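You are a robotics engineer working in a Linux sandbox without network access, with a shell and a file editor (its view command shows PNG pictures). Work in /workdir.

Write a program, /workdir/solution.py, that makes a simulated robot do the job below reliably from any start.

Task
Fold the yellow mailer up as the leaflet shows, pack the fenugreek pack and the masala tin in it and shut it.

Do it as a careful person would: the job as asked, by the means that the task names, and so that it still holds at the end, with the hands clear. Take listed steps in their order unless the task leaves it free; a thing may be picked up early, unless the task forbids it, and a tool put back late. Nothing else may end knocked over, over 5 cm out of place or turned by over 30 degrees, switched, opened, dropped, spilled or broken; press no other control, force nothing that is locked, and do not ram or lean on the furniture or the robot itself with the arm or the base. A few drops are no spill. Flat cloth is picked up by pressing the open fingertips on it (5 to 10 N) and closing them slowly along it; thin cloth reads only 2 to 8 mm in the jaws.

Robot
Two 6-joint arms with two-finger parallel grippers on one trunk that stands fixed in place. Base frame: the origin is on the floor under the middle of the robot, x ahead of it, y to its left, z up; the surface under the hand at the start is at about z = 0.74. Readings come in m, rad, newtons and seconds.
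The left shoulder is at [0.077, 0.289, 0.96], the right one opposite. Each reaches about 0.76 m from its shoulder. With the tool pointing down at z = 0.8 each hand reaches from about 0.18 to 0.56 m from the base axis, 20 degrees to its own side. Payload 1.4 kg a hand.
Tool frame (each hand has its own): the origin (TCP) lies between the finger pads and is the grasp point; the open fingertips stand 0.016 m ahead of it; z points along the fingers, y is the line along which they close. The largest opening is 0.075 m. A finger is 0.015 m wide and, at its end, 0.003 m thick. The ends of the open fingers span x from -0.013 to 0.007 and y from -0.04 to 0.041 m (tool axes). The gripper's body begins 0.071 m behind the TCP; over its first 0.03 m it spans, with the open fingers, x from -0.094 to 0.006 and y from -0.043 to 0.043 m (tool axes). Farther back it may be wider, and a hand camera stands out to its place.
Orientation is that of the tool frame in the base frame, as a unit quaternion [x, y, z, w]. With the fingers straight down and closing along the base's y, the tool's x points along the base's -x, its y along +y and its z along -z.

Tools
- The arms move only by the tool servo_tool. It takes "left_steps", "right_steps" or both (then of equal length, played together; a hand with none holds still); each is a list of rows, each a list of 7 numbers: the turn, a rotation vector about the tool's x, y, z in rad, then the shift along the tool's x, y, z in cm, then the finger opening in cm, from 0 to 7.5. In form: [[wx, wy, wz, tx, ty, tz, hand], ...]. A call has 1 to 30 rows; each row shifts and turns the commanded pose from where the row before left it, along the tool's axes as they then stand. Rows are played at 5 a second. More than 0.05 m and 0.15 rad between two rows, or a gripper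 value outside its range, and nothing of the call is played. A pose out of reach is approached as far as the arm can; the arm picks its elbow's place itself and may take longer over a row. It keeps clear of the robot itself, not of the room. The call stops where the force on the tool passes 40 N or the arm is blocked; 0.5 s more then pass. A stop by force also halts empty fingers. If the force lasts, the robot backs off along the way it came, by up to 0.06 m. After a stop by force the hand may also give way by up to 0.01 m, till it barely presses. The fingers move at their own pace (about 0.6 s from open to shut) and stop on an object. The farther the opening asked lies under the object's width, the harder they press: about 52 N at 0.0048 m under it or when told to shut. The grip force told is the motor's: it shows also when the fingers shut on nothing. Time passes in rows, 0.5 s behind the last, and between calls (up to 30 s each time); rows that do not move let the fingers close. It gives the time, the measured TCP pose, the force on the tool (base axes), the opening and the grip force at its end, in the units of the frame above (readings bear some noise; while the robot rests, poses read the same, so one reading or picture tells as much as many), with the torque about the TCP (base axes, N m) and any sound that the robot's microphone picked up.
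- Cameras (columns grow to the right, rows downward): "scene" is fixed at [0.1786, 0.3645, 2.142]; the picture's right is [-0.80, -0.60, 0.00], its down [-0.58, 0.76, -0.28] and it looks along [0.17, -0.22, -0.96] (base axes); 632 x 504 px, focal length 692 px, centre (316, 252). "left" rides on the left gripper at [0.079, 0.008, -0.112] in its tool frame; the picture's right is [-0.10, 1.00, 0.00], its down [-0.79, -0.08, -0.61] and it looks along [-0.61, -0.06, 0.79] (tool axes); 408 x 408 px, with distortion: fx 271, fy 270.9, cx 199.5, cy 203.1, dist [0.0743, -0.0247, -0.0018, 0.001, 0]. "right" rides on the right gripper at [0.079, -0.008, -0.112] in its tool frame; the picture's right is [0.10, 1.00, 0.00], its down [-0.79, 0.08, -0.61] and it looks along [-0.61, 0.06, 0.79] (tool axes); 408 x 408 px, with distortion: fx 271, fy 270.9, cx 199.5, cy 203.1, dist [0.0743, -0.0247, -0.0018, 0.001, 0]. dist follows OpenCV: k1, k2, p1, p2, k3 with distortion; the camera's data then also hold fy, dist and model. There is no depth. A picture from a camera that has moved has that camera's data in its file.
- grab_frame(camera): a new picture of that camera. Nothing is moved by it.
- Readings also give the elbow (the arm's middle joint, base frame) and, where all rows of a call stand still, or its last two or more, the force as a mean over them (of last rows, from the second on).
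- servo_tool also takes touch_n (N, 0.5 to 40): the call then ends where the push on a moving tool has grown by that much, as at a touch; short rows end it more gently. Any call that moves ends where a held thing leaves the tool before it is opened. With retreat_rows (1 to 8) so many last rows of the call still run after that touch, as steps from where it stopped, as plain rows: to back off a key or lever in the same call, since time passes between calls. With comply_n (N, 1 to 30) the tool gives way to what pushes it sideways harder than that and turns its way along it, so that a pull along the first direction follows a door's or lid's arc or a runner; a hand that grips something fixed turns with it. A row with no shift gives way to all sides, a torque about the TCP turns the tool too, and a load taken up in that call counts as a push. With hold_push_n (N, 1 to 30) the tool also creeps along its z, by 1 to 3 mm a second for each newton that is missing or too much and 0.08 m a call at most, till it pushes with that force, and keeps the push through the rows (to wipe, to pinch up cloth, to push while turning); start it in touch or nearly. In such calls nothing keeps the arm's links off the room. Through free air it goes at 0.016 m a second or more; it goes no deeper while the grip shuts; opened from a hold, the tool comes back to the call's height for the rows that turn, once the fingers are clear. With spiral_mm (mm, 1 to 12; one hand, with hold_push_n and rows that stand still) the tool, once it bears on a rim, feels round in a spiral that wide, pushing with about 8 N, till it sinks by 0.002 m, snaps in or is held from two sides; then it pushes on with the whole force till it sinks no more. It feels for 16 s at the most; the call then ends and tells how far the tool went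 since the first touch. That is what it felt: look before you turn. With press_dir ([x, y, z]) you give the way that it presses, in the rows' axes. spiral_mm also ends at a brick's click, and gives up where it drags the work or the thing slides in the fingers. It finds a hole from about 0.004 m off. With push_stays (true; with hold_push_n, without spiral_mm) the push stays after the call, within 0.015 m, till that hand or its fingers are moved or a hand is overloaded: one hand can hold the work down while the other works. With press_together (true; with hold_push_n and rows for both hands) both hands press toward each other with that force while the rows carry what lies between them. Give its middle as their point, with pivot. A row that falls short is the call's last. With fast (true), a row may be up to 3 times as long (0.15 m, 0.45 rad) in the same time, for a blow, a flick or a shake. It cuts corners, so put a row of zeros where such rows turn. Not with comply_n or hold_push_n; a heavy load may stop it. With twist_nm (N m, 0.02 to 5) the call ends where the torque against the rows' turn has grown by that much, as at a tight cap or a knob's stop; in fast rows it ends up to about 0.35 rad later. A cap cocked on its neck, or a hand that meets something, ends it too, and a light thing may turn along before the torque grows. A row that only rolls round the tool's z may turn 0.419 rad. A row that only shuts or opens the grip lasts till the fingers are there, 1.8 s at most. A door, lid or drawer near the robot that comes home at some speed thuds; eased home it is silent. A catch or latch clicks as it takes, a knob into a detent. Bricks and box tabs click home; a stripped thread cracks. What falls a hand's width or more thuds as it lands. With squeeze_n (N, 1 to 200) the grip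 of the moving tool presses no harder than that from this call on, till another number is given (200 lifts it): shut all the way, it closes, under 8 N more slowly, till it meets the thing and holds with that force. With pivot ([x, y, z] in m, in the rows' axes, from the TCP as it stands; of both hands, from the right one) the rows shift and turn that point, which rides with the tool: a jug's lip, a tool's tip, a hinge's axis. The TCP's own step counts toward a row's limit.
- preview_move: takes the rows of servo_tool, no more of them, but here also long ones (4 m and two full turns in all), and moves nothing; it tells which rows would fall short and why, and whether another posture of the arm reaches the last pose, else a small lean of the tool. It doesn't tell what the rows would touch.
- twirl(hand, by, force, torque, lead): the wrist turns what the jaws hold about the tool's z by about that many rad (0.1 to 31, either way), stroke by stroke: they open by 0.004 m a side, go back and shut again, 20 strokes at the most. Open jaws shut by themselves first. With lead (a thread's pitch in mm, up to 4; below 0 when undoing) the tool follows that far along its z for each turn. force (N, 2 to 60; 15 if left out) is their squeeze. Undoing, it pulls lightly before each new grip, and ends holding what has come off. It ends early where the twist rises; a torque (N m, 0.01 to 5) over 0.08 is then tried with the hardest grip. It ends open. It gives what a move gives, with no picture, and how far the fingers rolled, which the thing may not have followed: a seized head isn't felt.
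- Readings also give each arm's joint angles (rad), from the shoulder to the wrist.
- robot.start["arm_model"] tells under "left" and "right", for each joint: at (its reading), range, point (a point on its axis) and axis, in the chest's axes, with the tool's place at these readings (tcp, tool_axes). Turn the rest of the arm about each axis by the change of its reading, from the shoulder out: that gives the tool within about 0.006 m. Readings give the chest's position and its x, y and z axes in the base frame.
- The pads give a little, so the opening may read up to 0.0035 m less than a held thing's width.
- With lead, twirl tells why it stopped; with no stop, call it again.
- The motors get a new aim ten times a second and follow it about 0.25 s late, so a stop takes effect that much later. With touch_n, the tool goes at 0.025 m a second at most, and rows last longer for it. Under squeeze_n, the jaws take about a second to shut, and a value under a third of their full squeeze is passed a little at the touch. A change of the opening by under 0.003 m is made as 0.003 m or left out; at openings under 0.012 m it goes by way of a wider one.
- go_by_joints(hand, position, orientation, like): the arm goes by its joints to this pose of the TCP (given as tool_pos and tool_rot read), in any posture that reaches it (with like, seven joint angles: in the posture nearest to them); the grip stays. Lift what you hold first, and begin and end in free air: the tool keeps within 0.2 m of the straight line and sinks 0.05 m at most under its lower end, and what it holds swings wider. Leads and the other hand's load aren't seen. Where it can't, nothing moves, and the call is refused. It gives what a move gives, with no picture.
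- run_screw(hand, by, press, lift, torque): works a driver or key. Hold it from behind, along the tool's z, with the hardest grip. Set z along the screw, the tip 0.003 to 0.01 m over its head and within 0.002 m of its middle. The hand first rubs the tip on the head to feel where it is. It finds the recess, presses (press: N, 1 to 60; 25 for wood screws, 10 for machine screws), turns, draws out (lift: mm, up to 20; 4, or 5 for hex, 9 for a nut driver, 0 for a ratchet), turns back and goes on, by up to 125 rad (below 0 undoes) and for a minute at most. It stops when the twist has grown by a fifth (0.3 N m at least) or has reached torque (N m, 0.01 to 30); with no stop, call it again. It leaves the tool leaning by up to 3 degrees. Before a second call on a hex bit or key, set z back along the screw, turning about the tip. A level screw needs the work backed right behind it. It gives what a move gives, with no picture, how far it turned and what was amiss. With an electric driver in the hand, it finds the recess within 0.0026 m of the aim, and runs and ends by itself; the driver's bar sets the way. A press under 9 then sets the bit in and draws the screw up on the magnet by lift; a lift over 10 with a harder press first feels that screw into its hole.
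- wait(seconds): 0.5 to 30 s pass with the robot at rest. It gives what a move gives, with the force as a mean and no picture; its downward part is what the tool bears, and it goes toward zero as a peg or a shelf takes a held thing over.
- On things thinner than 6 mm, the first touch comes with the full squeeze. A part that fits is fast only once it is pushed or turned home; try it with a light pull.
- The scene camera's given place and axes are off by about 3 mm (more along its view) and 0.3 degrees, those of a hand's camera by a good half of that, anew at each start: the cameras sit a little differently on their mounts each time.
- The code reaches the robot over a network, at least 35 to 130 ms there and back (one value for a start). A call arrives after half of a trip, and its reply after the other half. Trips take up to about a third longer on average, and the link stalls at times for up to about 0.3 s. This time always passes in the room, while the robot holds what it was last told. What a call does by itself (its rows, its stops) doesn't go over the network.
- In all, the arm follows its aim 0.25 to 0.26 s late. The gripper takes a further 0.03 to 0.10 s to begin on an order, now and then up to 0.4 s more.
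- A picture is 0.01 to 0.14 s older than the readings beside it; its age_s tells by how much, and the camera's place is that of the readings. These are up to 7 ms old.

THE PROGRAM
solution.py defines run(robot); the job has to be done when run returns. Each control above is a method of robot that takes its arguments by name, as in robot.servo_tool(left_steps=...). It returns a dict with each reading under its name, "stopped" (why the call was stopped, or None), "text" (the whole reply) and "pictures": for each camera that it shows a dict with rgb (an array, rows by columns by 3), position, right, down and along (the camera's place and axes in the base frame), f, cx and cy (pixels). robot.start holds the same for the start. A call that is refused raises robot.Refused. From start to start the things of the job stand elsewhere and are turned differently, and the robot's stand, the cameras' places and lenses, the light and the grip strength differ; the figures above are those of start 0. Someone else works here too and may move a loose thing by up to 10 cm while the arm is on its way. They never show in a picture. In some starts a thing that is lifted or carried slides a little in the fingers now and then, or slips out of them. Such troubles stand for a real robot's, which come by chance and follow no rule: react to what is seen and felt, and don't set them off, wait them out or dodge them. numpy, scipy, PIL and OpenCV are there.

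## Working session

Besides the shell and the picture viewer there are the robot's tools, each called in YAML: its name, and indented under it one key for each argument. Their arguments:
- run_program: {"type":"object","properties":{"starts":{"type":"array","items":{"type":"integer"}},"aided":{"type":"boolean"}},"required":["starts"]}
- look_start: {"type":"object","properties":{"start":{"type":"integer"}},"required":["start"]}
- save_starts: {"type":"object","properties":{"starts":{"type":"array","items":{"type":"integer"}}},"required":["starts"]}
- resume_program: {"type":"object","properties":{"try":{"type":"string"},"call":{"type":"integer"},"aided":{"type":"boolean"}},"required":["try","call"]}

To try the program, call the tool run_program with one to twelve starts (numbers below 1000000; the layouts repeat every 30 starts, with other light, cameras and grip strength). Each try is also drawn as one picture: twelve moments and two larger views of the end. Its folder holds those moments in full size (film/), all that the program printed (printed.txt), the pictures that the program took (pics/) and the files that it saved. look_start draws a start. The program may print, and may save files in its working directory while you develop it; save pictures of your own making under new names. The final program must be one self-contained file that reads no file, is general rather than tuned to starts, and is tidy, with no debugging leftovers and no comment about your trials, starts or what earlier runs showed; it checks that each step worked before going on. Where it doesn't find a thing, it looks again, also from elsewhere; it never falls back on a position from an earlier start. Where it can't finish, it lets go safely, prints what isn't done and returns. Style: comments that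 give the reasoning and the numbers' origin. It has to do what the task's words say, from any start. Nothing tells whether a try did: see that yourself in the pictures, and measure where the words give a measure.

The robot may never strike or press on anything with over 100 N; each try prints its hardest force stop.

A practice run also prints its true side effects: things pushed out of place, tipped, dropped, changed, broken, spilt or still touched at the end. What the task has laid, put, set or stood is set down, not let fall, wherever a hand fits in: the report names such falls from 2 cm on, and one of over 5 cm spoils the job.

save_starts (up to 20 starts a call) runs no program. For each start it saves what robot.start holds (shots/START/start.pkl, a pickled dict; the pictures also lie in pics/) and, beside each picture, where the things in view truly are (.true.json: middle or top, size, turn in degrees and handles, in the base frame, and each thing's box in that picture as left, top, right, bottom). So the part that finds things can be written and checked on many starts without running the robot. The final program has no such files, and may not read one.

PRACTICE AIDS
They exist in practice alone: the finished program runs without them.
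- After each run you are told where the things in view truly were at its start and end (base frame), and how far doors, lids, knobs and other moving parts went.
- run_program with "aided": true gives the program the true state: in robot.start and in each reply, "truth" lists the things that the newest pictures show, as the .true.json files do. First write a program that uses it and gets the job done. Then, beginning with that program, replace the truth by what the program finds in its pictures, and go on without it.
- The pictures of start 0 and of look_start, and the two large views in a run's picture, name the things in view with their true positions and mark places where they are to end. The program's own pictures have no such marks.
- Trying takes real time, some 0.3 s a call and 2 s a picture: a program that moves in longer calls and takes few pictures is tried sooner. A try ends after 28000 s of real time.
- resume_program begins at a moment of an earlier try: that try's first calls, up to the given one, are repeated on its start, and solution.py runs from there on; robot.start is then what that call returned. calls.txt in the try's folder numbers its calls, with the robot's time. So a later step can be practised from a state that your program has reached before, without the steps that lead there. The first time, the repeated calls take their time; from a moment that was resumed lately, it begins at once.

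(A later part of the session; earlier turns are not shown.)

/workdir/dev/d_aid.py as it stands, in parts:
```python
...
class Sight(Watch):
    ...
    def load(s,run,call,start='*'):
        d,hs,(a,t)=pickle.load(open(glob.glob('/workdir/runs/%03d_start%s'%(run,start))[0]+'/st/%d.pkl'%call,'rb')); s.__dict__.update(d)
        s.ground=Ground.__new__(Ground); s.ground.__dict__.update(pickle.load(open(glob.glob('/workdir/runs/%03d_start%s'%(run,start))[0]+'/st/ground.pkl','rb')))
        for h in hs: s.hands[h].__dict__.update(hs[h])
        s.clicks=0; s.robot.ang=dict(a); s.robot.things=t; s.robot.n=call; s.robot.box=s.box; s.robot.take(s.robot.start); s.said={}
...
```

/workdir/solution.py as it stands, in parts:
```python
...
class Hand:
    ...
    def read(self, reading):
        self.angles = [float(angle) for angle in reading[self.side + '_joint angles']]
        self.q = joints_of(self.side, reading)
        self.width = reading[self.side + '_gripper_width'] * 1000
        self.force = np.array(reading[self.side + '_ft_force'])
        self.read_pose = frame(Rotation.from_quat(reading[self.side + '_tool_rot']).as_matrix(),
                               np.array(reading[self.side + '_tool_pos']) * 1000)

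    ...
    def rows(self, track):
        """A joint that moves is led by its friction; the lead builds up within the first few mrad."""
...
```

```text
truly, at the end (base frame, m): yellow mailer middle [0.425, 0.315, 0.741], turned -135.0 degrees; yellow mailer front wall middle [0.381, 0.359, 0.773], turned to 89.2 degrees (shut 90.0, open 0.0); yellow mailer tuck flap middle [0.383, 0.357, 0.772], turned to 88.6 degrees (shut 90.0, open 0.0); yellow mailer lid middle [0.425, 0.314, 0.802], turned to 91.0 degrees (shut 90.0, open 0.0); yellow mailer right wall top middle [0.353, 0.244, 0.805], turned to 80.7 degrees (shut 90.0, open 0.0); yellow mailer left wall top middle [0.496, 0.385, 0.805], turned to 90.4 degrees (shut 90.0, open 0.0); yellow mailer right lid wing middle [0.359, 0.25, 0.779], turned to 89.1 degrees (shut 90.0, open 0.0); yellow mailer right inner wall middle [0.356, 0.247, 0.775], turned to 98.5 degrees (shut 90.0, open 0.0); yellow mailer left lid wing middle [0.49, 0.379, 0.779], turned to 89.8 degrees (shut 90.0, open 0.0); yellow mailer right outer wall middle [0.351, 0.242, 0.773], turned to 89.6 degrees (shut 90.0, open 0.0); yellow mailer left inner wall middle [0.493, 0.382, 0.773], turned to 88.9 degrees (shut 90.0, open 0.0); yellow mailer left outer wall middle [0.498, 0.387, 0.773], turned to 89.6 degrees (shut 90.0, open 0.0); yellow mailer back wall middle [0.467, 0.271, 0.773], turned to 91.2 degrees (shut 90.0, open 0.0); bamboo board middle [0.423, -0.199, 0.744], turned 109.0 degrees; mailer leaflet middle [0.754, 0.038, 0.873], turned -79.0 degrees; blue napkin middle [0.541, 0.718, 0.765], its own corners [[0.5, 0.726, 0.741], [0.538, 0.828, 0.741], [0.492, 0.737, 0.789], [0.607, 0.594, 0.743]], 21% lying open
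truly, parts that move: yellow mailer front wall turns from 90 (shut) to 0 (open) degrees: 0 at the start, 0 to 139.5 on the way, 89.2 at the end; yellow mailer right outer wall turns from 90 (shut) to 0 (open) degrees: 0 at the start, 0 to 90.4 on the way, 89.6 at the end; yellow mailer back wall turns from 90 (shut) to 0 (open) degrees: -0 at the start, -0 to 145.7 on the way, 91.2 at the end; yellow mailer right front ear turns from 90 (shut) to 0 (open) degrees: -0 at the start, -6.8 to 142.1 on the way, 89.6 at the end; yellow mailer right wall top turns from 90 (shut) to 0 (open) degrees: 0 at the start, -0.1 to 93.3 on the way, 80.7 at the end; yellow mailer right back ear turns from 90 (shut) to 0 (open) degrees: 0 at the start, -22 to 147.4 on the way, 89.5 at the end; yellow mailer left outer wall turns from 90 (shut) to 0 (open) degrees: 0 at the start, -2.4 to 90.4 on the way, 89.6 at the end; yellow mailer left front ear turns from 90 (shut) to 0 (open) degrees: -0 at the start, -6.8 to 141.5 on the way, 89.5 at the end
Step: lift the back wall
Step: lift the front wall
Step: stand the front wall up
Step: lift the lid
Step: stand the back wall up
Step: fold the left front ear in
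Step: fold the left back ear in
Step: fold the right front ear in
Step: fold the right back ear in
Step: fold the right back ear in, once more
Step: raise the right wall
Step: raise the left wall
Step: lock the right wall
Step: lock the left wall
Step: pack the fenugreek pack
Step: pack the masala tin
Step: fold the right wing
Step: fold the left wing
Step: bend the flap
Step: shut the lid
The mailer is folded, packed and shut.

start 160: the program ran to its end; ended at 1416 s after 757 calls; force stops 1, the hardest at 40 N; side effects: none; picture: runs/114_start160/film.png
truly, at the start (base frame, m): yellow mailer middle [0.498, 0.186, 0.741], turned -65.0 degrees; fenugreek pack middle [0.527, -0.17, 0.758], turned -81.0 degrees; yellow mailer inside top [0.501, 0.188, 0.743], turned -65.0 degrees; masala tin middle [0.434, -0.185, 0.758], turned -81.0 degrees; yellow mailer left inner wall middle [0.411, 0.371, 0.741], turned to 0.0 degrees (shut 90.0, open 0.0); yellow mailer left wall top middle [0.426, 0.34, 0.741], turned to 0.0 degrees (shut 90.0, open 0.0); yellow mailer left front ear middle [0.361, 0.263, 0.741], turned to -0.0 degrees (shut 90.0, open 0.0); yellow mailer left outer wall middle [0.44, 0.309, 0.741], turned to 0.0 degrees (shut 90.0, open 0.0); yellow mailer left back ear middle [0.527, 0.341, 0.741], turned to 0.0 degrees (shut 90.0, open 0.0); bamboo board middle [0.48, -0.177, 0.744], turned -81.0 degrees
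truly, at the end (base frame, m): yellow mailer middle [0.458, 0.315, 0.741], turned -138.0 degrees; yellow mailer front wall middle [0.416, 0.361, 0.773], turned to 89.2 degrees (shut 90.0, open 0.0); yellow mailer tuck flap middle [0.418, 0.359, 0.772], turned to 88.6 degrees (shut 90.0, open 0.0); yellow mailer lid middle [0.458, 0.315, 0.802], turned to 91.0 degrees (shut 90.0, open 0.0); yellow mailer right wall top middle [0.384, 0.248, 0.805], turned to 86.4 degrees (shut 90.0, open 0.0); yellow mailer left wall top middle [0.532, 0.383, 0.805], turned to 88.9 degrees (shut 90.0, open 0.0); yellow mailer right lid wing middle [0.391, 0.254, 0.779], turned to 92.1 degrees (shut 90.0, open 0.0); yellow mailer left lid wing middle [0.526, 0.377, 0.779], turned to 89.1 degrees (shut 90.0, open 0.0); yellow mailer right inner wall middle [0.387, 0.25, 0.774], turned to 92.9 degrees (shut 90.0, open 0.0); yellow mailer right outer wall middle [0.382, 0.245, 0.773], turned to 89.6 degrees (shut 90.0, open 0.0); yellow mailer left inner wall middle [0.529, 0.38, 0.774], turned to 90.4 degrees (shut 90.0, open 0.0); yellow mailer left outer wall middle [0.535, 0.385, 0.773], turned to 89.6 degrees (shut 90.0, open 0.0); yellow mailer back wall middle [0.499, 0.27, 0.773], turned to 91.2 degrees (shut 90.0, open 0.0); bamboo board middle [0.48, -0.177, 0.744], turned -81.0 degrees
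truly, parts that move: yellow mailer left inner wall turns from 90 (shut) to 0 (open) degrees: 0 at the start, 0 to 107.6 on the way, 90.4 at the end; yellow mailer left wall top turns from 90 (shut) to 0 (open) degrees: 0 at the start, 0 to 98.1 on the way, 88.9 at the end; yellow mailer left front ear turns from 90 (shut) to 0 (open) degrees: -0 at the start, -6.9 to 142.9 on the way, 89.5 at the end; yellow mailer left outer wall turns from 90 (shut) to 0 (open) degrees: 0 at the start, -0.3 to 90.4 on the way, 89.6 at the end; yellow mailer left back ear turns from 90 (shut) to 0 (open) degrees: 0 at the start, -21.4 to 141.2 on the way, 89.5 at the end; yellow mailer front wall turns from 90 (shut) to 0 (open) degrees: 0 at the start, 0 to 139.6 on the way, 89.2 at the end; yellow mailer left lid wing turns from 90 (shut) to 0 (open) degrees: 0 at the start, -8.2 to 149.8 on the way, 89.1 at the end; yellow mailer back wall turns from 90 (shut) to 0 (open) degrees: -0 at the start, -0 to 145.5 on the way, 91.2 at the end
Step: lift the back wall
Broken off: the jaws got no hold
Step: lift the front wall
Step: stand the front wall up
Step: lift the lid
Step: stand the back wall up
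Step: fold the left front ear in
Step: fold the left back ear in
Step: fold the right front ear in
Step: fold the right back ear in
Step: fold the right back ear in, once more
Step: raise the right wall
Step: raise the left wall
Step: lock the right wall
Step: lock the left wall
Step: pack the fenugreek pack
Step: pack the masala tin
Step: fold the right wing
Step: fold the left wing
Step: bend the flap
Step: shut the lid
The mailer is folded, packed and shut.

start 161: the program ran to its end; ended at 1476 s after 766 calls; force stops 1, the hardest at 40 N; side effects: none; picture: runs/114_start161/film.png
truly, at the start (base frame, m): yellow mailer middle [0.335, 0.116, 0.741], turned -74.0 degrees; fenugreek pack middle [0.569, -0.305, 0.758], turned -50.0 degrees; yellow mailer inside top [0.339, 0.117, 0.743], turned -74.0 degrees; masala tin middle [0.497, -0.365, 0.758], turned -50.0 degrees; yellow mailer left inner wall middle [0.278, 0.312, 0.741], turned to 0.0 degrees (shut 90.0, open 0.0); yellow mailer left wall top middle [0.288, 0.279, 0.741], turned to 0.0 degrees (shut 90.0, open 0.0); yellow mailer left outer wall middle [0.297, 0.246, 0.741], turned to 0.0 degrees (shut 90.0, open 0.0); yellow mailer left back ear middle [0.388, 0.264, 0.741], turned to 0.0 degrees (shut 90.0, open 0.0); yellow mailer left front ear middle [0.211, 0.213, 0.741], turned to -0.0 degrees (shut 90.0, open 0.0); yellow t-shirt middle [0.583, -0.591, 0.772], its own corners (two of the hem, then the upper outer ends) [[0.504, -0.595, 0.741], [0.576, -0.587, 0.741], [0.632, -0.689, 0.741], [0.528, -0.514, 0.741]], the middle of its top edge [0.667, -0.614, 0.745], 21% lying open; yellow mailer left lid wing middle [0.481, 0.278, 0.741], turned to 0.0 degrees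 (shut 90.0, open 0.0); bamboo board middle [0.533, -0.335, 0.744], turned -50.0 degrees; yellow mailer back wall middle [0.424, 0.142, 0.741], turned to -0.0 degrees (shut 90.0, open 0.0); yellow mailer front wall middle [0.246, 0.09, 0.741], turned to 0.0 degrees (shut 90.0, open 0.0); blue napkin middle [0.592, 0.618, 0.765], its own corners [[0.55, 0.626, 0.741], [0.588, 0.728, 0.741], [0.542, 0.637, 0.789], [0.657, 0.494, 0.743]], 21% lying open; yellow mailer lid middle [0.512, 0.167, 0.741], turned to 0.0 degrees (shut 90.0, open 0.0)
truly, at the end (base frame, m): yellow mailer middle [0.424, 0.103, 0.741], turned -135.0 degrees; yellow mailer front wall middle [0.38, 0.146, 0.773], turned to 89.3 degrees (shut 90.0, open 0.0); yellow mailer tuck flap middle [0.382, 0.144, 0.772], turned to 88.5 degrees (shut 90.0, open 0.0); yellow mailer left wall top middle [0.494, 0.174, 0.804], turned to 91.7 degrees (shut 90.0, open 0.0); yellow mailer right wall top middle [0.354, 0.032, 0.805], turned to 86.5 degrees (shut 90.0, open 0.0); yellow mailer left lid wing middle [0.488, 0.168, 0.779], turned to 91.4 degrees (shut 90.0, open 0.0); yellow mailer left inner wall middle [0.492, 0.171, 0.773], turned to 87.6 degrees (shut 90.0, open 0.0); yellow mailer left outer wall middle [0.497, 0.177, 0.773], turned to 89.6 degrees (shut 90.0, open 0.0); yellow mailer lid middle [0.424, 0.103, 0.802], turned to 91.1 degrees (shut 90.0, open 0.0); yellow mailer back wall middle [0.467, 0.06, 0.773], turned to 91.1 degrees (shut 90.0, open 0.0); yellow mailer right lid wing middle [0.36, 0.038, 0.779], turned to 93.2 degrees (shut 90.0, open 0.0); yellow mailer right outer wall middle [0.351, 0.029, 0.773], turned to 89.6 degrees (shut 90.0, open 0.0); yellow mailer right inner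 wall middle [0.356, 0.034, 0.774], turned to 92.8 degrees (shut 90.0, open 0.0); bamboo board middle [0.533, -0.335, 0.744], turned -50.0 degrees; mailer leaflet middle [0.805, 0.069, 0.873], turned -98.0 degrees; blue napkin middle [0.592, 0.618, 0.765], its own corners [[0.55, 0.626, 0.741], [0.588, 0.728, 0.741], [0.542, 0.637, 0.789], [0.657, 0.494, 0.743]], 21% lying open
truly, parts that move: yellow mailer left inner wall turns from 90 (shut) to 0 (open) degrees: 0 at the start, 0 to 108.4 on the way, 87.6 at the end; yellow mailer left wall top turns from 90 (shut) to 0 (open) degrees: 0 at the start, -0.2 to 98.1 on the way, 91.7 at the end; yellow mailer left outer wall turns from 90 (shut) to 0 (open) degrees: 0 at the start, 0 to 90.4 on the way, 89.6 at the end; yellow mailer left back ear turns from 90 (shut) to 0 (open) degrees: 0 at the start, -18 to 139.9 on the way, 89.5 at the end; yellow mailer left front ear turns from 90 (shut) to 0 (open) degrees: -0 at the start, -5.9 to 146.8 on the way, 89.5 at the end; yellow mailer left lid wing turns from 90 (shut) to 0 (open) degrees: 0 at the start, -5.9 to 161.4 on the way, 91.4 at the end; yellow mailer back wall turns from 90 (shut) to 0 (open) degrees: -0 at the start, -4.6 to 144.1 on the way, 91.1 at the end; yellow mailer front wall turns from 90 (shut) to 0 (open) degrees: 0 at the start, 0 to 138.7 on the way, 89.3 at the end
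Step: lift the back wall
Broken off: the left arm was stopped: stopped in row 9 (left hand): the force on the tool passed its limit at 40 N (the readings are from after the stop); the commanded pose is now the measured one
Step: lift the back wall, once more
Step: lift the front wall
Step: lift the front wall, once more
Step: lift the front wall, once more
Step: lift the front wall, once more
Step: stand the front wall up
Step: lift the lid
Step: stand the back wall up
Step: fold the left front ear in
Step: fold the left back ear in
Step: fold the right front ear in
Step: fold the right back ear in
Step: raise the right wall
Step: raise the left wall
Step: lock the right wall
Step: lock the left wall
Step: pack the fenugreek pack
Step: pack the masala tin
Step: fold the right wing
Step: fold the left wing
Step: bend the flap
Step: shut the lid
The mailer is folded, packed and shut.
```

```bash
cd /workdir; cmp solution.py /tmp/clean_114.py && echo same; ls runs/114_start153 runs/114_start153/film; ls runs/114_start153/pics | wc -l; ls runs/114_start153/pics | tail -8; grep -n "left the tool\|thud" runs/114_start*/calls.txt | cut -c1-220 | head -20; sed -n 500,506p runs/114_start153/calls.txt | cut -c1-200
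```

```text
same
runs/114_start153:
calls.txt
film
film.png
pics
printed.txt
solution.py

runs/114_start153/film:
00_0s.png
01_147s.png
02_401s.png
03_624s.png
04_792s.png
05_892s.png
06_1009s.png
07_1158s.png
08_1254s.png
09_1302s.png
10_1357s.png
11_1420s.png
356
719_right.json
719_right.png
748_scene.json
748_scene.png
749_left.json
749_left.png
750_right.json
750_right.png
500 984.0 s servo_tool
501 985.0 s servo_tool
502 986.0 s servo_tool
503 987.0 s servo_tool
504 988.0 s servo_tool
505 989.0 s servo_tool
506 990.8 s servo_tool
```

View /workdir/runs/114_start153/film.png

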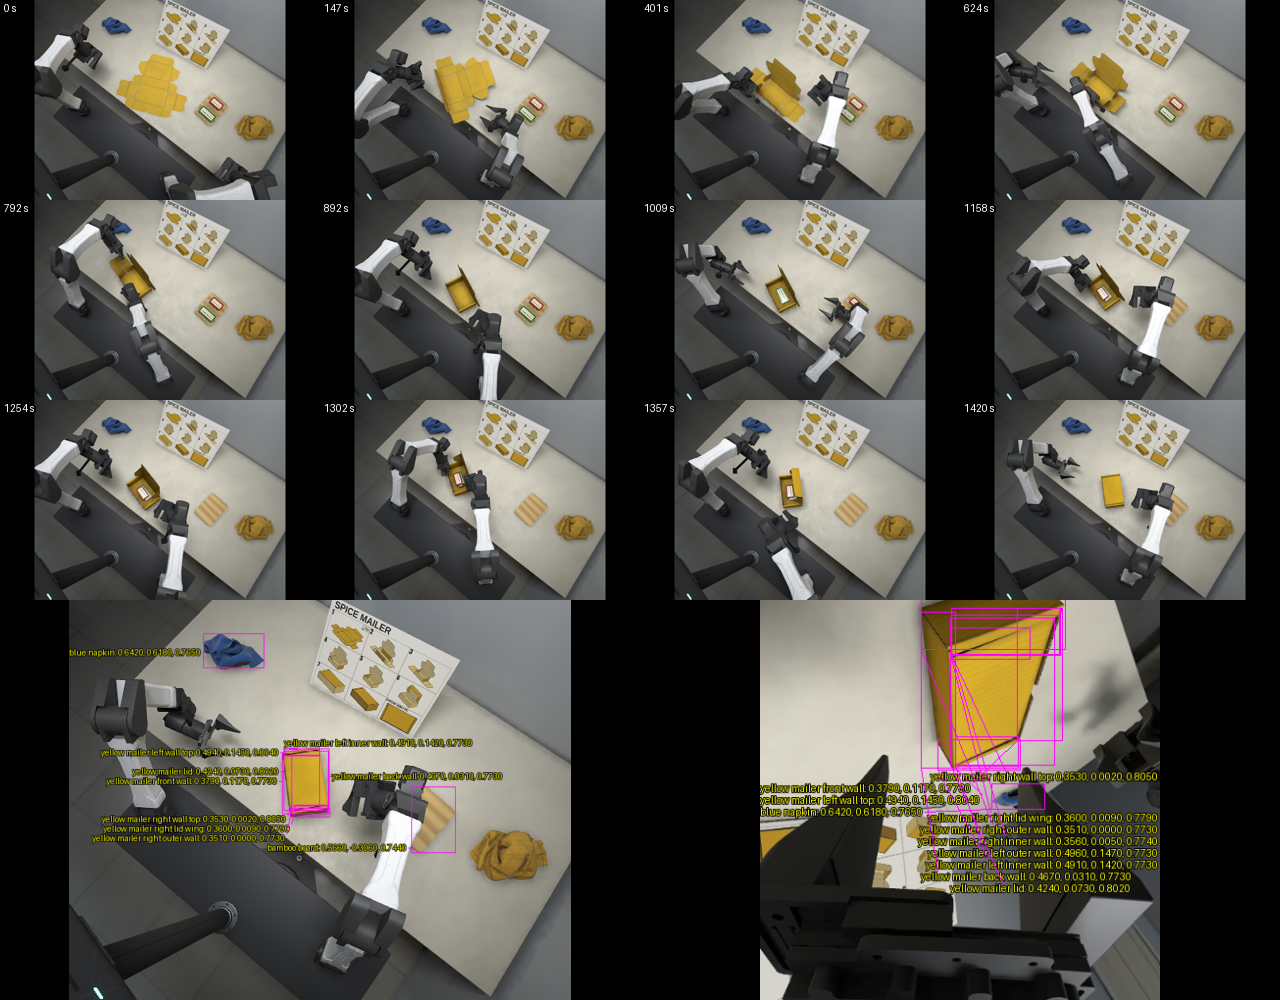

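```bash
cd /workdir; cat > /tmp/chk.py <<'E'
import sys,glob,cv2,numpy as np,json
run=sys.argv[1]; rows=[]
def look(f):
    im=cv2.imread(f); h=cv2.cvtColor(im,cv2.COLOR_BGR2HSV).astype(int); H,S,V=h[...,0],h[...,1],h[...,2]
    y=((H>15)&(H<32)&(S>150)&(V>50)).astype(np.uint8); y=cv2.morphologyEx(y,cv2.MORPH_OPEN,np.ones((3,3),np.uint8)); y=cv2.morphologyEx(y,cv2.MORPH_CLOSE,np.ones((7,7),np.uint8))
    j=json.load(open(f[:-3]+'json')); j=j.get('camera',j); p=np.array([.39,.17,.77])-j['position']; c=np.array([p@j['right'],p@j['down']])/(p@j['along'])*j['f']+(j['cx'],j['cy'])
    n,l,st,ce=cv2.connectedComponentsWithStats(y); ks=[k for k in range(1,n) if st[k,4]>700]
    if not ks: return None
    k=min(ks,key=lambda k:np.linalg.norm(ce[k]-c)); m=np.zeros_like(y); cv2.fillConvexPoly(m,cv2.convexHull(cv2.findNonZero((l==k).astype(np.uint8))),1)
    g=(((H>33)&(H<85)&(S>60))*m).sum(); r=((((H<9)|(H>170))&(S>90))*m).sum()
    x,yy=(st[k,:2]+st[k,2:4]/2).astype(int); crop=cv2.resize(cv2.copyMakeBorder(im,70,70,70,70,0)[yy+10:yy+130,x+10:x+130],(200,200),interpolation=cv2.INTER_CUBIC)
    return crop,g,r,f.split('/')[-1][:3]
for d in sorted(glob.glob('runs/%s_start*'%run)):
    fs=sorted(glob.glob(d+'/pics/*_scene.png'),key=lambda f:int(f.split('/')[-1].split('_')[0])); a=[x for x in map(look,fs[len(fs)//2:]) if x]
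    t=[max(a,key=lambda x:x[1]),[x for x in a if x[2]>40][-1],a[-1]]
    im=np.hstack([x[0] for x in t])
    for i,x in enumerate(t): cv2.putText(im,(d[-3:]+' ' if i==0 else '')+'#'+x[3],(200*i+3,14),0,.5,(255,0,0),2)
    rows.append(im)
rows+=[0*rows[0]]*(len(rows)%2); cv2.imwrite('v/a.png',np.vstack([np.hstack(rows[i:i+2]) for i in range(0,len(rows),2)]))
E
python3 /tmp/chk.py 114; grep -n '\\$' -A1 solution.py | cut -c1-130
```

```text
477:            if normal @ along < -0.7 and outside(name, tip) < -12 and abs(tip[0]) < 68 and \
478-                    all((outside(other, before) > 1).all() for other in NAMES):
--
596:            cost = (1 + poses[..., 2, 2].mean(1)) / 2 + np.maximum(slip - 0.3, 0) + np.maximum(aloof - 8, 0) / 12 \
597:                + 2 * np.maximum(0.75 - lever, 0) + np.maximum(bend - 25, 0) / 40 + np.hypot(*sway) / 300 \
598-                + 0.35 * (name.endswith('wing') and name != moving(path))
--
728:                pose = shift((0, v, rest + sin(tilt) * size[1] / 2)) @ turn(X, tilt) @ turn(Z, yaw) \
729-                    @ side_grip(size, lean, 0, flip)
--
1012:        links, load = \
1013-            things.query(bones(points)[:, 6:])[0].min(-1), things.query(moved(pose, hand.load))[0].min(-1, initial=99)
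--
1060:            via = vias[i] if i < len(vias) \
1061-                else ends[0] + (end - ends[0]) * self.random.random() + self.random.normal(0, 60 + i % 300, 6) / SWEEP
--
1126:    return [finger[i:i + 2].reshape(-1, 3) for finger in sections for i in range(len(FINGER) - 1)] \
1127-        + list(CORNERS.reshape(len(BLOCKS), 8, 3))
--
1618:            reaches = (8, 6, 4, 3, 2, 2) if closely \
1619-                else (40, 30) * (not all(hand.sighted for hand in self.hands.values())) + (20, 14, 10, 6, 4, 3)
--
1762:        cost = 12 * (aside < 65).mean(1) + abs(np.linalg.norm(sight, axis=1) - far) / 80 \
1763:            + abs(unit(sight)[:, 2] - 0.62) * 4 + np.maximum(150 - near, 0) / 25 + joint_distance(q, hand.goal) / 600 \
1764-            + np.maximum((poses[:, 1, 3] - target[1]) * SIGN[hand.side] + 100,
--
1849:            ways = pinch_ways(FRONT, [self.angles, held], held) if gripped \
1850-                else hold_ways([self.angles] * 2,
--
2166:        good = (hand.roughly(stops)[1].min(2) > 0.12) & (trunk_gap(stops).min(2) > 15) \
2167-            & (self.ground.above(moved(poses, CORNERS)).min(2) > 0)
--
2287:        spots = [(BACK, (u, 108)) for u in (-70, 0, 70)] + [('lid', (u, 160)) for u in (-60, 60)] if to else \
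2288-            [('floor', (u, -20)) for u in (-70, 0, 70)]
--
2366:            return f'fold the {name} in', lambda: self.angle(name) \
2367-                < least, lambda attempt: self.ear(side, wall, 142 + attempt % 3 * 5), 3
--
2378:            return f'raise the {side} wall', lambda: self.angle(side + ' outer wall') \
2379-                < 25, lambda _: self.raise_side(side), 4
```

View /workdir/v/a.png

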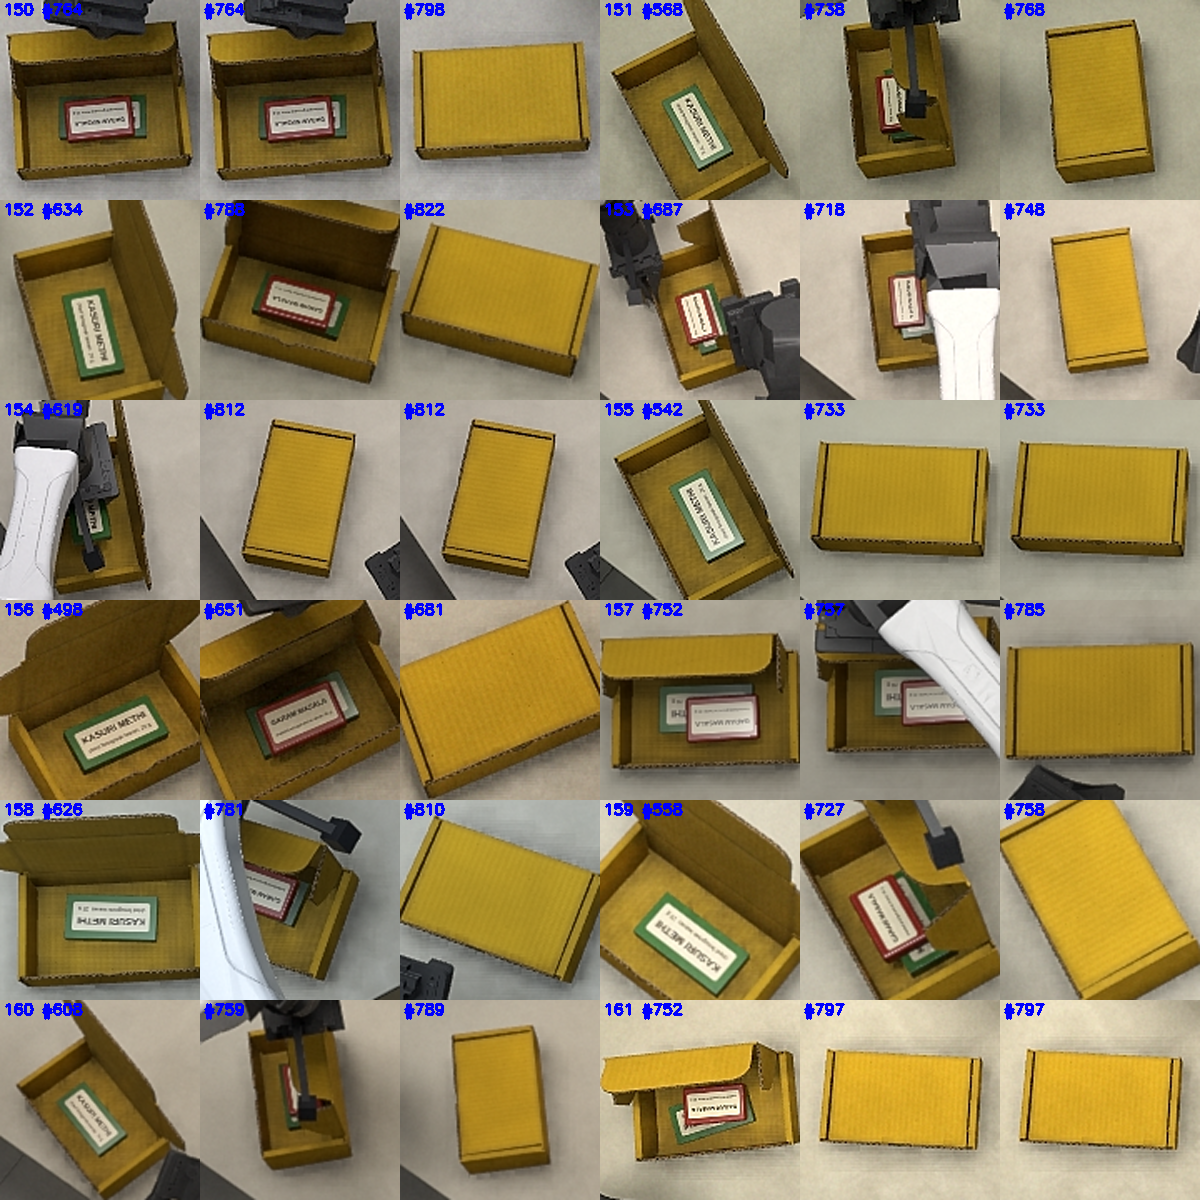

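```bash
cd /workdir; cat > /tmp/c2.py <<'E'
import glob,cv2,numpy as np
def pics(s,cam): return sorted(glob.glob('runs/114_start%d/pics/*_%s.png'%(s,cam)),key=lambda f:int(f.split('/')[-1].split('_')[0]))
def t(f):
    im=cv2.resize(cv2.imread(f)[60:380,130:610],(390,260)); cv2.putText(im,f.split('start')[1],(3,14),0,.5,(255,0,0),2); return im
a=[pics(154,'scene')[-4],pics(155,'scene')[-4],pics(155,'scene')[-3]]
sc=pics(153,'scene'); tm={int(l.split()[0]):float(l.split()[1]) for l in open('runs/114_start153/calls.txt') if l[0].isdigit()}
print([f.split('/')[-1][:3] for f in sc[-24:]])
b=[f for f in sc if 540<int(f.split('/')[-1].split('_')[0])<625][:9]
ims=[t(f) for f in a+b]; ims+=[0*ims[0]]*(-len(ims)%3)
cv2.imwrite('v/a.png',np.vstack([np.hstack(ims[i:i+3]) for i in range(0,len(ims),3)]))
E
python3 /tmp/c2.py; for s in 115 117 133 138; do echo $s $(grep -oE "^-- [a-z ]+|RWT=[0-9]+" runs/113_start$s/out.txt | sed -n '/right wall not locked/,$p' | sed 's/ not.*//; s/RWT=//' | tr '\n' ' ' | cut -c1-330); done
```

```text
['522', '528', '549', '552', '558', '572', '589', '595', '603', '608', '614', '634', '638', '644', '664', '669', '678', '682', '687', '701', '706', '713', '718', '748']
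115 -- right wall 6 10 17 36 51 58 67 88 85 97 70 80 87 89 -- left wall -- fenugreek pack -- masala tin -- right wing -- right wing -- left wing -- left wing -- flap -- lid
117 -- right wall 4 8 14 34 50 59 81 94 92 75 98 71 79 82 85 -- fenugreek pack -- masala tin -- right wing -- right wing -- left wing -- flap -- lid
133 -- right wall 5 9 14 31 49 57 85 88 98 68 78 82 86 -- left wall -- fenugreek pack -- masala tin -- right wing -- left wing -- flap -- lid
138 -- right wall 5 8 14 32 46 56 87 94 85 65 98 77 80 88 -- fenugreek pack -- masala tin -- right wing -- left wing -- flap -- lid
```

View /workdir/v/a.png

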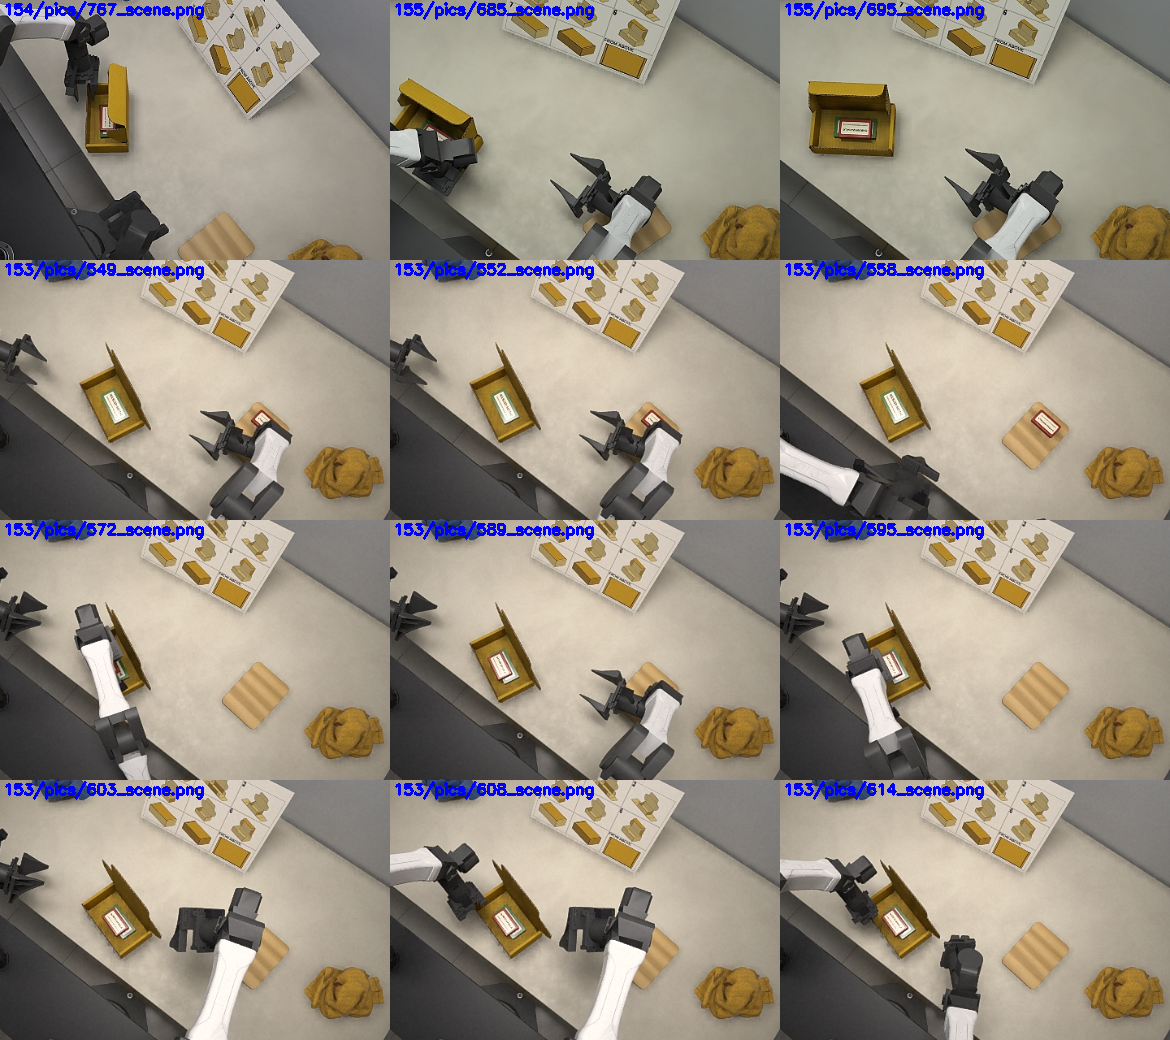

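```bash
cd /workdir; cat src/[a-z]_*.py > /tmp/raw.py; python3 - <<'E'
raw=set(open('/tmp/raw.py').read().split('\n')); L=open('/workdir/solution.py').read().split('\n')
import ast
doc=set()
for n in ast.walk(ast.parse('\n'.join(L))):
    if isinstance(n,ast.Expr) and isinstance(n.value,ast.Constant): doc|=set(range(n.lineno-1,n.end_lineno))
for i,l in enumerate(L):
    if l not in raw and i not in doc and not l.strip().startswith('#'): print(i+1,l.strip() if L[i-1] in raw or i-1 in doc else '   '+l.strip())
E
```

```text
393 good &= moved(poses[:, 0],
394    TIP + np.outer((-1, 1), Y) * self.stages[0][1] / 2)[..., 0].min(-1) > ground.edge + 12
463 options = [([bite.pose(angle) for angle in (0, -9, tilt / 2, tilt)], abs(bite.lean - 16) / 80, bite)
464    for bite in bites]
465    return Ways(options, [(angles, 75, touching)] * 2
466    + [({**angles, 'floor': 0, 'back wall': angle}, Bite.SPAN, touching) for angle in (tilt / 2, tilt)], 20)
498 return Ways(options,
499    [(path[0], 44, ())] * 2 + [(state, 3, [name]) for state in states[:-1]] + [(states[-1], leave, [name])])
511 poses = [(upright(heading, 0, 0) @ turn(Y, lean, TIP), abs(lean) / 150) for heading in range(0, 360, 15)
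512    for lean in range(-48, 49, 8)]
517 touching = ['floor'] + [side + part for side in SIDES
518    for part in WALL_PARTS] + ['back wall', 'lid'] * (spots[-1][1] > 62)
567 hand, panel = turn(Y,
568    self.sway[0] * part) @ turn(X, -self.sway[1] * part) @ self.hand, folded(state)[INDEX[name]]
592 lever = np.where(bearing, abs((local - hinge) @ out),
593    999)[:, 3:].min((1, 2)) / abs((flat(spot[-1]) - hinge) @ out)
606 return Ways(options,
607    [(path[0], 0, ()), (path[0], 0, names)] + [(state, 0, (*names, *touching)) for state in states])
618 OVER = [(40, 0, 0, 36, 44, 0, 20), (65, 3, 3, 36, 44, 0, 20), (91, 6, 5, 35, 40, 10, 20),
619    (91, 22, 12, 33, 36, 22, 20), (91, 55, 14, 27, 28, 20, 20), (90, 75, 15, 22, 21, 14, 20),
620    (90, 90, 16, 19, 16, 9, 20), (90, 90, 40, 28, 2, 3, 14), (90, 90, 66, 44, -8, 0, 4),
621    (90, 70, 110, 44, -4, 0, 0), (90, 90, 90, 44, -14, 0, 0)]
652 opening = np.clip(across / cos(lean) if lean > 0
653    else across * cos(lean) - (64.6 - tip[2]) * sin(lean), 0, 72)
658 return behind(name, panels[name], spot, hand @ shift(-gap),
659    edges), opening, panels[self.names[2]][:3, :3], state
674 return Ways(options,
675    [(angles, stops[0][1], touching)] + [(state, opening, touching) for _, opening, _, state in stops])
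690 rear, front = carried(panels, [0, 1], np.array([(self.along, 243 - back, -HALF - off_lid),
691    (self.along, 243 + down, -HALF - off_flap)]))
705 options.append(([stops[0][0] @ shift(-25 * Z)] + [stop[0] for stop in stops],
706    abs(along) / 80 + abs(aside) / 50, way))
707    return Ways(options, [(angles, stops[0][1], ())] + [(state, opening, ('lid', 'flap', 'front wall'))
708    for _, opening, _, state in stops])
728 pose = shift((0, v, rest + sin(tilt) * size[1] / 2)) @ turn(X, tilt) @ turn(Z, yaw) \
729    @ side_grip(size, lean, 0, flip)
750 links = np.linalg.norm(mine[..., None, :] - np.vstack([bones(other_points), moved(other_pose, CORE)]),
751    axis=-1) - APART
821 return frame(self.twist @ pose[..., :3, :3],
822    pose[..., :3, 3] + self.fault[6:] + self.offset), points + self.fault[6:]
838 return np.block([[axes.T, np.zeros((3, 3))],
839    [np.radians(np.cross(axes, self.pose()[:3, 3] - anchors)).T, np.eye(3)]])
897 return [[*map(float, rotvec / count),
898    *map(float, way @ start[:3, :3] @ from_rotvec(rotvec * i / count) / count / 10),
991 self.move(hand, [(pose, opening, axes @ push) for pose, opening, axes, _ in stops], step=12,
992    hold=0, **options)
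1012 links, load = \
1013    things.query(bones(points)[:, 6:])[0].min(-1), things.query(moved(pose, hand.load))[0].min(-1, initial=99)
1014    return np.minimum.reduce([np.minimum(body_gap(local), finger_gap(local, openings[:, None])).min(-1), lowest,
1015    load - 5, links - LINK, trunk_gap(pose) + 5, np.minimum(q - LOW, HIGH - q).min(-1)
1016    * 300, arms_gap(hand.side, q, self.hands[other(hand.side)].q)])
1026 least = np.r_[[self.room(hand, q[None], things, np.array([width]))[0]
1027    for q, width in zip(ends, (hand.opening, opening))]]
1060 via = vias[i] if i < len(vias) \
1061    else ends[0] + (end - ends[0]) * self.random.random() + self.random.normal(0, 60 + i % 300, 6) / SWEEP
1185 return np.array([x - 16.5 + (columns[rows < rows.min() + 4 * zoom].mean() + 0.5) / zoom,
1186    y - 16.5 + rows.min() / zoom])
1256    ITEMS = {PACK: ((110, 54, 18), (92, 37), [(-1, 1, 0), (0, 2, -2)]),
1257    TIN: ((85, 52, 18), (68, 34), [(1, -2, 1), (1, 0, -1)])}
1304 self.height = cv2.dilate(cv2.morphologyEx(things, cv2.MORPH_OPEN,
1305    disc(3)) * np.where(low, 28, 120).astype(np.uint8), disc(2))
1385 return shift(view.pivot
1386    + error[3:]) @ frame(from_rotvec(np.radians(error[:3]))) @ shift(-view.pivot) @ view.pose
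1419 yellow, shade, seen = np.moveaxis(sample(view.layers, pixels[:, None] + normal[:, None] * steps[:, None]),
1420    -1, 0)
1423 step = np.where(inside[:, None],
1424    abs(shade[:, :-4] - shade[:, 4:]) / 0.12 * (np.maximum(yellow[:, :-4], yellow[:, 4:]) > 0.3),
1437 hinges, axes = carried(panels, np.arange(len(NAMES)),
1438    CREASE_POINT), (panels[:, :3, :3] @ CREASE_AXIS[..., None])[..., 0]
1464 scores = cv2.matchTemplate(card[y:y + h + 2 * pad, x:x + w + 2 * pad],
1465    np.float32(mask[y:y + h, x:x + w]), cv2.TM_CCORR)
1484 scores = np.array([sum(cv2.sumElems(view.card * self.silhouette(k, panels))[0]
1485    for k, view in enumerate(self.views)) for panels in shapes]) / 20
1504 self.weight = np.linalg.inv(block_diag(np.diag(np.square(spreads) + 1e-6),
1505    *(view.doubt for view in self.views)))
1519 noise = np.hypot(max(0.35, reach / 6),
1520    np.linalg.norm(rate, axis=1) * 0.5) * np.where(edges[3], 1.5, 1)
1521    rows.append((self.slopes(k, panels, edges[0], rate, points), found, clear, noise,
1522    np.full(len(found), k)))
1531 change = np.linalg.solve(self.sureness,
1532    slopes.T @ (trust * found) + self.weight @ (self.prior - self.x))
1542 ROLLED = [(90, 90, 90), (78, 80, 80),
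1543    (66, 75, 70)] + [(outer, top, inner) for outer in (4, 18, 32, 42, 52, 62)
1544    for top, inner in ( (22, 3), (38, 5), (38, 25), (38, 45), (38, 66), (52, 20), (52, 60))]
1584 return [{'floor': tilt, BACK: angle} for angle in lifted
1585    for tilt in {0, angle * (8 < angle < 58)}] * bool(min(lifted) < 50)
1588 return [{name: angle}
1589    for angle in wide] * bool(angles['floor'] == 0 and (name in loose or angles[BACK] > 8))
1618 reaches = (8, 6, 4, 3, 2, 2) if closely \
1619    else (40, 30) * (not all(hand.sighted for hand in self.hands.values())) + (20, 14, 10, 6, 4, 3)
1628 for angles, loose, far in ((self.angles, self.loose, 128), (self.known, self.loose, 32),
1629    (self.angles, self.loose, 16), (self.known, bent, 128), (None, bent, 32),
1630    (self.angles, bent, 256), (None, NAMES, 32)):
1635 start = (best.x[:3],
1636    best.angles()) if best and not angles else (place_of(self.box), angles or self.angles)
1662 fits.append(Fit([view], place_of(self.box),
1663    self.angles).trust(spreads + self.spreads(self.angles, 4)).refine(reaches))
1710 PLACES = np.array([(x, y, yaw) for x in (*range(270, 320, 10), *range(320, 490, 20)) for y in range(-80, 410, 40)
1711    for yaw in range(-135, -50, 10)], float)
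1713 WING_SPOTS = [(side + ' wing', (s * u, v), (s * later, v)) for side, s in SIGN.items()
1714    for u, later, v in ((122, 106, 200), (112, 100, 216))]
1738 class Job(Watch):
1762 cost = 12 * (aside < 65).mean(1) + abs(np.linalg.norm(sight, axis=1) - far) / 80 \
1763    + abs(unit(sight)[:, 2] - 0.62) * 4 + np.maximum(150 - near, 0) / 25 + joint_distance(q, hand.goal) / 600 \
1764    + np.maximum((poses[:, 1, 3] - target[1]) * SIGN[hand.side] + 100,
1765    0) / 10 + 99 * ((self.ground.above(hull).min(-1) < 30) | (hull[..., 2].min(-1) < TABLE + 60)
1766    | (links[..., 1].min(-1) < -560))
1814 work.merit -= 0.4 * (np.linalg.norm(moved(work.poses[:, -1], HULL) - moved(pose, HULL),
1815    axis=-1).mean(1) < 50)
1819 if attempt == drags or (best and best[0]
1820    > min(work.merit.max() + (hold.merit.max() - 1.3 if hold else 0) + 0.5, enough)):
1849 ways = pinch_ways(FRONT, [self.angles, held], held) if gripped \
1850    else hold_ways([self.angles] * 2,
1851    [(u, v, abs(u) / 250 + abs(v - 45) / 300) for u in (-50, 0, 50) for v in grounded])
1856 places = PLACES if gripped else np.r_[np.unique(PLACES * (1, 1, 0) + start * Z, axis=0),
1857    start + flat(lattice((8, -32), (40, 32), 8))]
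1861 hopes = np.array([[work.hope(hand, lying(*place), self.ground) for place in places]
1862    for hand in self.hands.values()]) - toll
1971 except Trouble:
1975 self.move(hand, [(bite.pose(tilt), None, -15 * Z) for tilt in np.linspace(0, most, 7)[1:]],
1976    swing=0.045, hold=0, squeeze_n=28)
1993 self.move(hand, [(bite.pose(0), Bite.SPAN - 10, -6 * Z), (bite.pose(-9, 4), None, -10 * Z)],
1994    swing=0.07, hold=1)
2034 back = [push.at(step)[0] for step in np.linspace(push.keys, 0, int(push.keys * 5) + 2)
2035    if (push.keys - step) * 40 < spring + 15]
2038 def push(self, changes, spots, holds, touching=(), spring=65, sways=((0, 0),), leans=LEANS, most=6, linger=0,
2039    enough=9, barred=None):
2043 work, hold = push_ways(path, spots, touching, sways,
2044    leans), holds and holds([self.angles] + path if self.angle('floor') else path)
2062 changes = [{name: start + (to - start) * part, wall: up + give}
2063    for part, give in ((.25, 4), (.5, 1), (.75, -4), (1, -8))]
2109 lid = {BACK: 88, 'lid': 4, wing: 2} if second else {BACK: 88, 'lid': max(self.angle('lid'), 9),
2110    wing: self.angle(wing) + 4}
2114 change, rest, spots = {'lid': -8,
2115    wing: -18}, {'lid': 2, wing: 0}, [(wing, (SIGN[side] * 134, v)) for v in (195, 210)]
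2163 poses = item @ np.array([[side_grip(size, lean, roll, flip) for roll in (0, 5, -5, 10, -10)]
2164    for lean, flip in GRIPS])
2166 good = (hand.roughly(stops)[1].min(2) > 0.12) & (trunk_gap(stops).min(2) > 15) \
2167    & (self.ground.above(moved(poses, CORNERS)).min(2) > 0)
2232 hand.load = moved(inverse(side_grip(size, lean, 0, flip)),
2233    lattice((-size[0] / 2, -size[1] / 2, 0), (size[0] / 2, size[1] / 2, size[2]), 20))
2264 act(tried[what] - 1)
2298 states = [{'floor': tilt}, {'floor': 0, FRONT: 88}, {'floor': 0, FRONT: to},
2299    {'floor': floor, FRONT: steep - floor}]
2309 best = choose(self.hands, self.box, self.ground,
2310    pinch_ways(FRONT, *self.front_fold(to, self.angle(BACK), skew)))
2329 self.push([{BACK: (self.angle(BACK) + to) / 2, 'lid': 8}, {BACK: to, 'lid': 16}], WING_SPOTS + FLAP_SPOTS,
2330    pins(holds, 64), (BACK, 'lid'), 0.45 * to, [(0, 0), (0, -20), (0, -40)], SIDEWAYS, 2,
2331    enough=9 if to > 90 else -1)
2337 changes = [{BACK: start + (153 - start) * part, 'lid': give}
2338    for part, give in ((.25, 4), (.5, 6), (.75, 9), (1, 9))]
2340 self.push(changes, spots, pins(WALL_SPOTS, 64), (BACK, 'lid', 'flap'), 55, [(0, 0), (0, -20), (0, -40)],
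2341    LEANS + SIDEWAYS[::2], 12, 4)
2352 self.work_off(('stand the front wall up', lambda: angle(FRONT) < least,
2353    lambda attempt: self.raise_front(to - attempt % 3 * 5), 4),
2354    ('get the lid out of the way', lambda: angle(FRONT) < least and angle(BACK) < 38,
2355    lambda _: self.lift_lid(85, WALL_SPOTS), 2))
2359 self.work_off(('stand the back wall up', lambda: angle(BACK) < least,
2360    lambda _: self.crease_back(), tries))
2366 return f'fold the {name} in', lambda: self.angle(name) \
2367    < least, lambda attempt: self.ear(side, wall, 142 + attempt % 3 * 5), 3
2378 return f'raise the {side} wall', lambda: self.angle(side + ' outer wall') \
2379    < 25, lambda _: self.raise_side(side), 4
2386 self.work_off(*map(lock,
2387    sorted(SIDES, key=lambda side: max(self.angle(side + ' wing'), 4) + 2 * (side == LEFT))))
2392 self.work_off((f'pack the {PACK}', lambda: PACK not in self.packed,
2393    lambda attempt: self.pack(PACK, HALF, attempt), 6))
2394    self.work_off((f'pack the {TIN}', lambda: TIN not in self.packed,
2395    lambda attempt: self.pack(TIN, HALF + 18, attempt), 6))
2404 changes = [{name: start + (to - start) * part, 'lid': lid + give}
2405    for part, give in ((.25, 8), (.5, 3), (.75, -4), (1, -9))]
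2406    self.push(changes, [(name, (s * 136, 188), (s * 134, 186))], grip_ways, (), 60,
2407    [(-30 * s, -25), (-50 * s, -20), (-45 * s, -45)], leans,
2438 return self.work_off(('shut the lid', is_open, lambda _: self.press_lid() if angle('lid') > 66
2439    else self.shut(), 1))
2453 keys = [(lid, flap, -44 * cos(flap) - 8, 12, 44, 8), (lid, max(flap, 90), 0, 8, 44, 0),
2454    (lid, max(flap, 108), 16, 2, 45, 0), (lid, 128, 30, 0, 46, 0), (max(lid, 45), 128, 30, 0, 46, 0),
2455    (70, 126, 30, 0, 44, 0), (76, 104, 30, 0, 20, 0), (83, 95, 26, 0, 6, 12), (level, 90, 24, 0, -3, 18)]
2467 self.move(hand, [(*way.at(key + more)[:2], -min(key + more - 3, 1) * 2 * Z)
2468    for more in (0.125, 0.25, 0.375, 0.5)], step=10, hold=0, squeeze_n=30)
```

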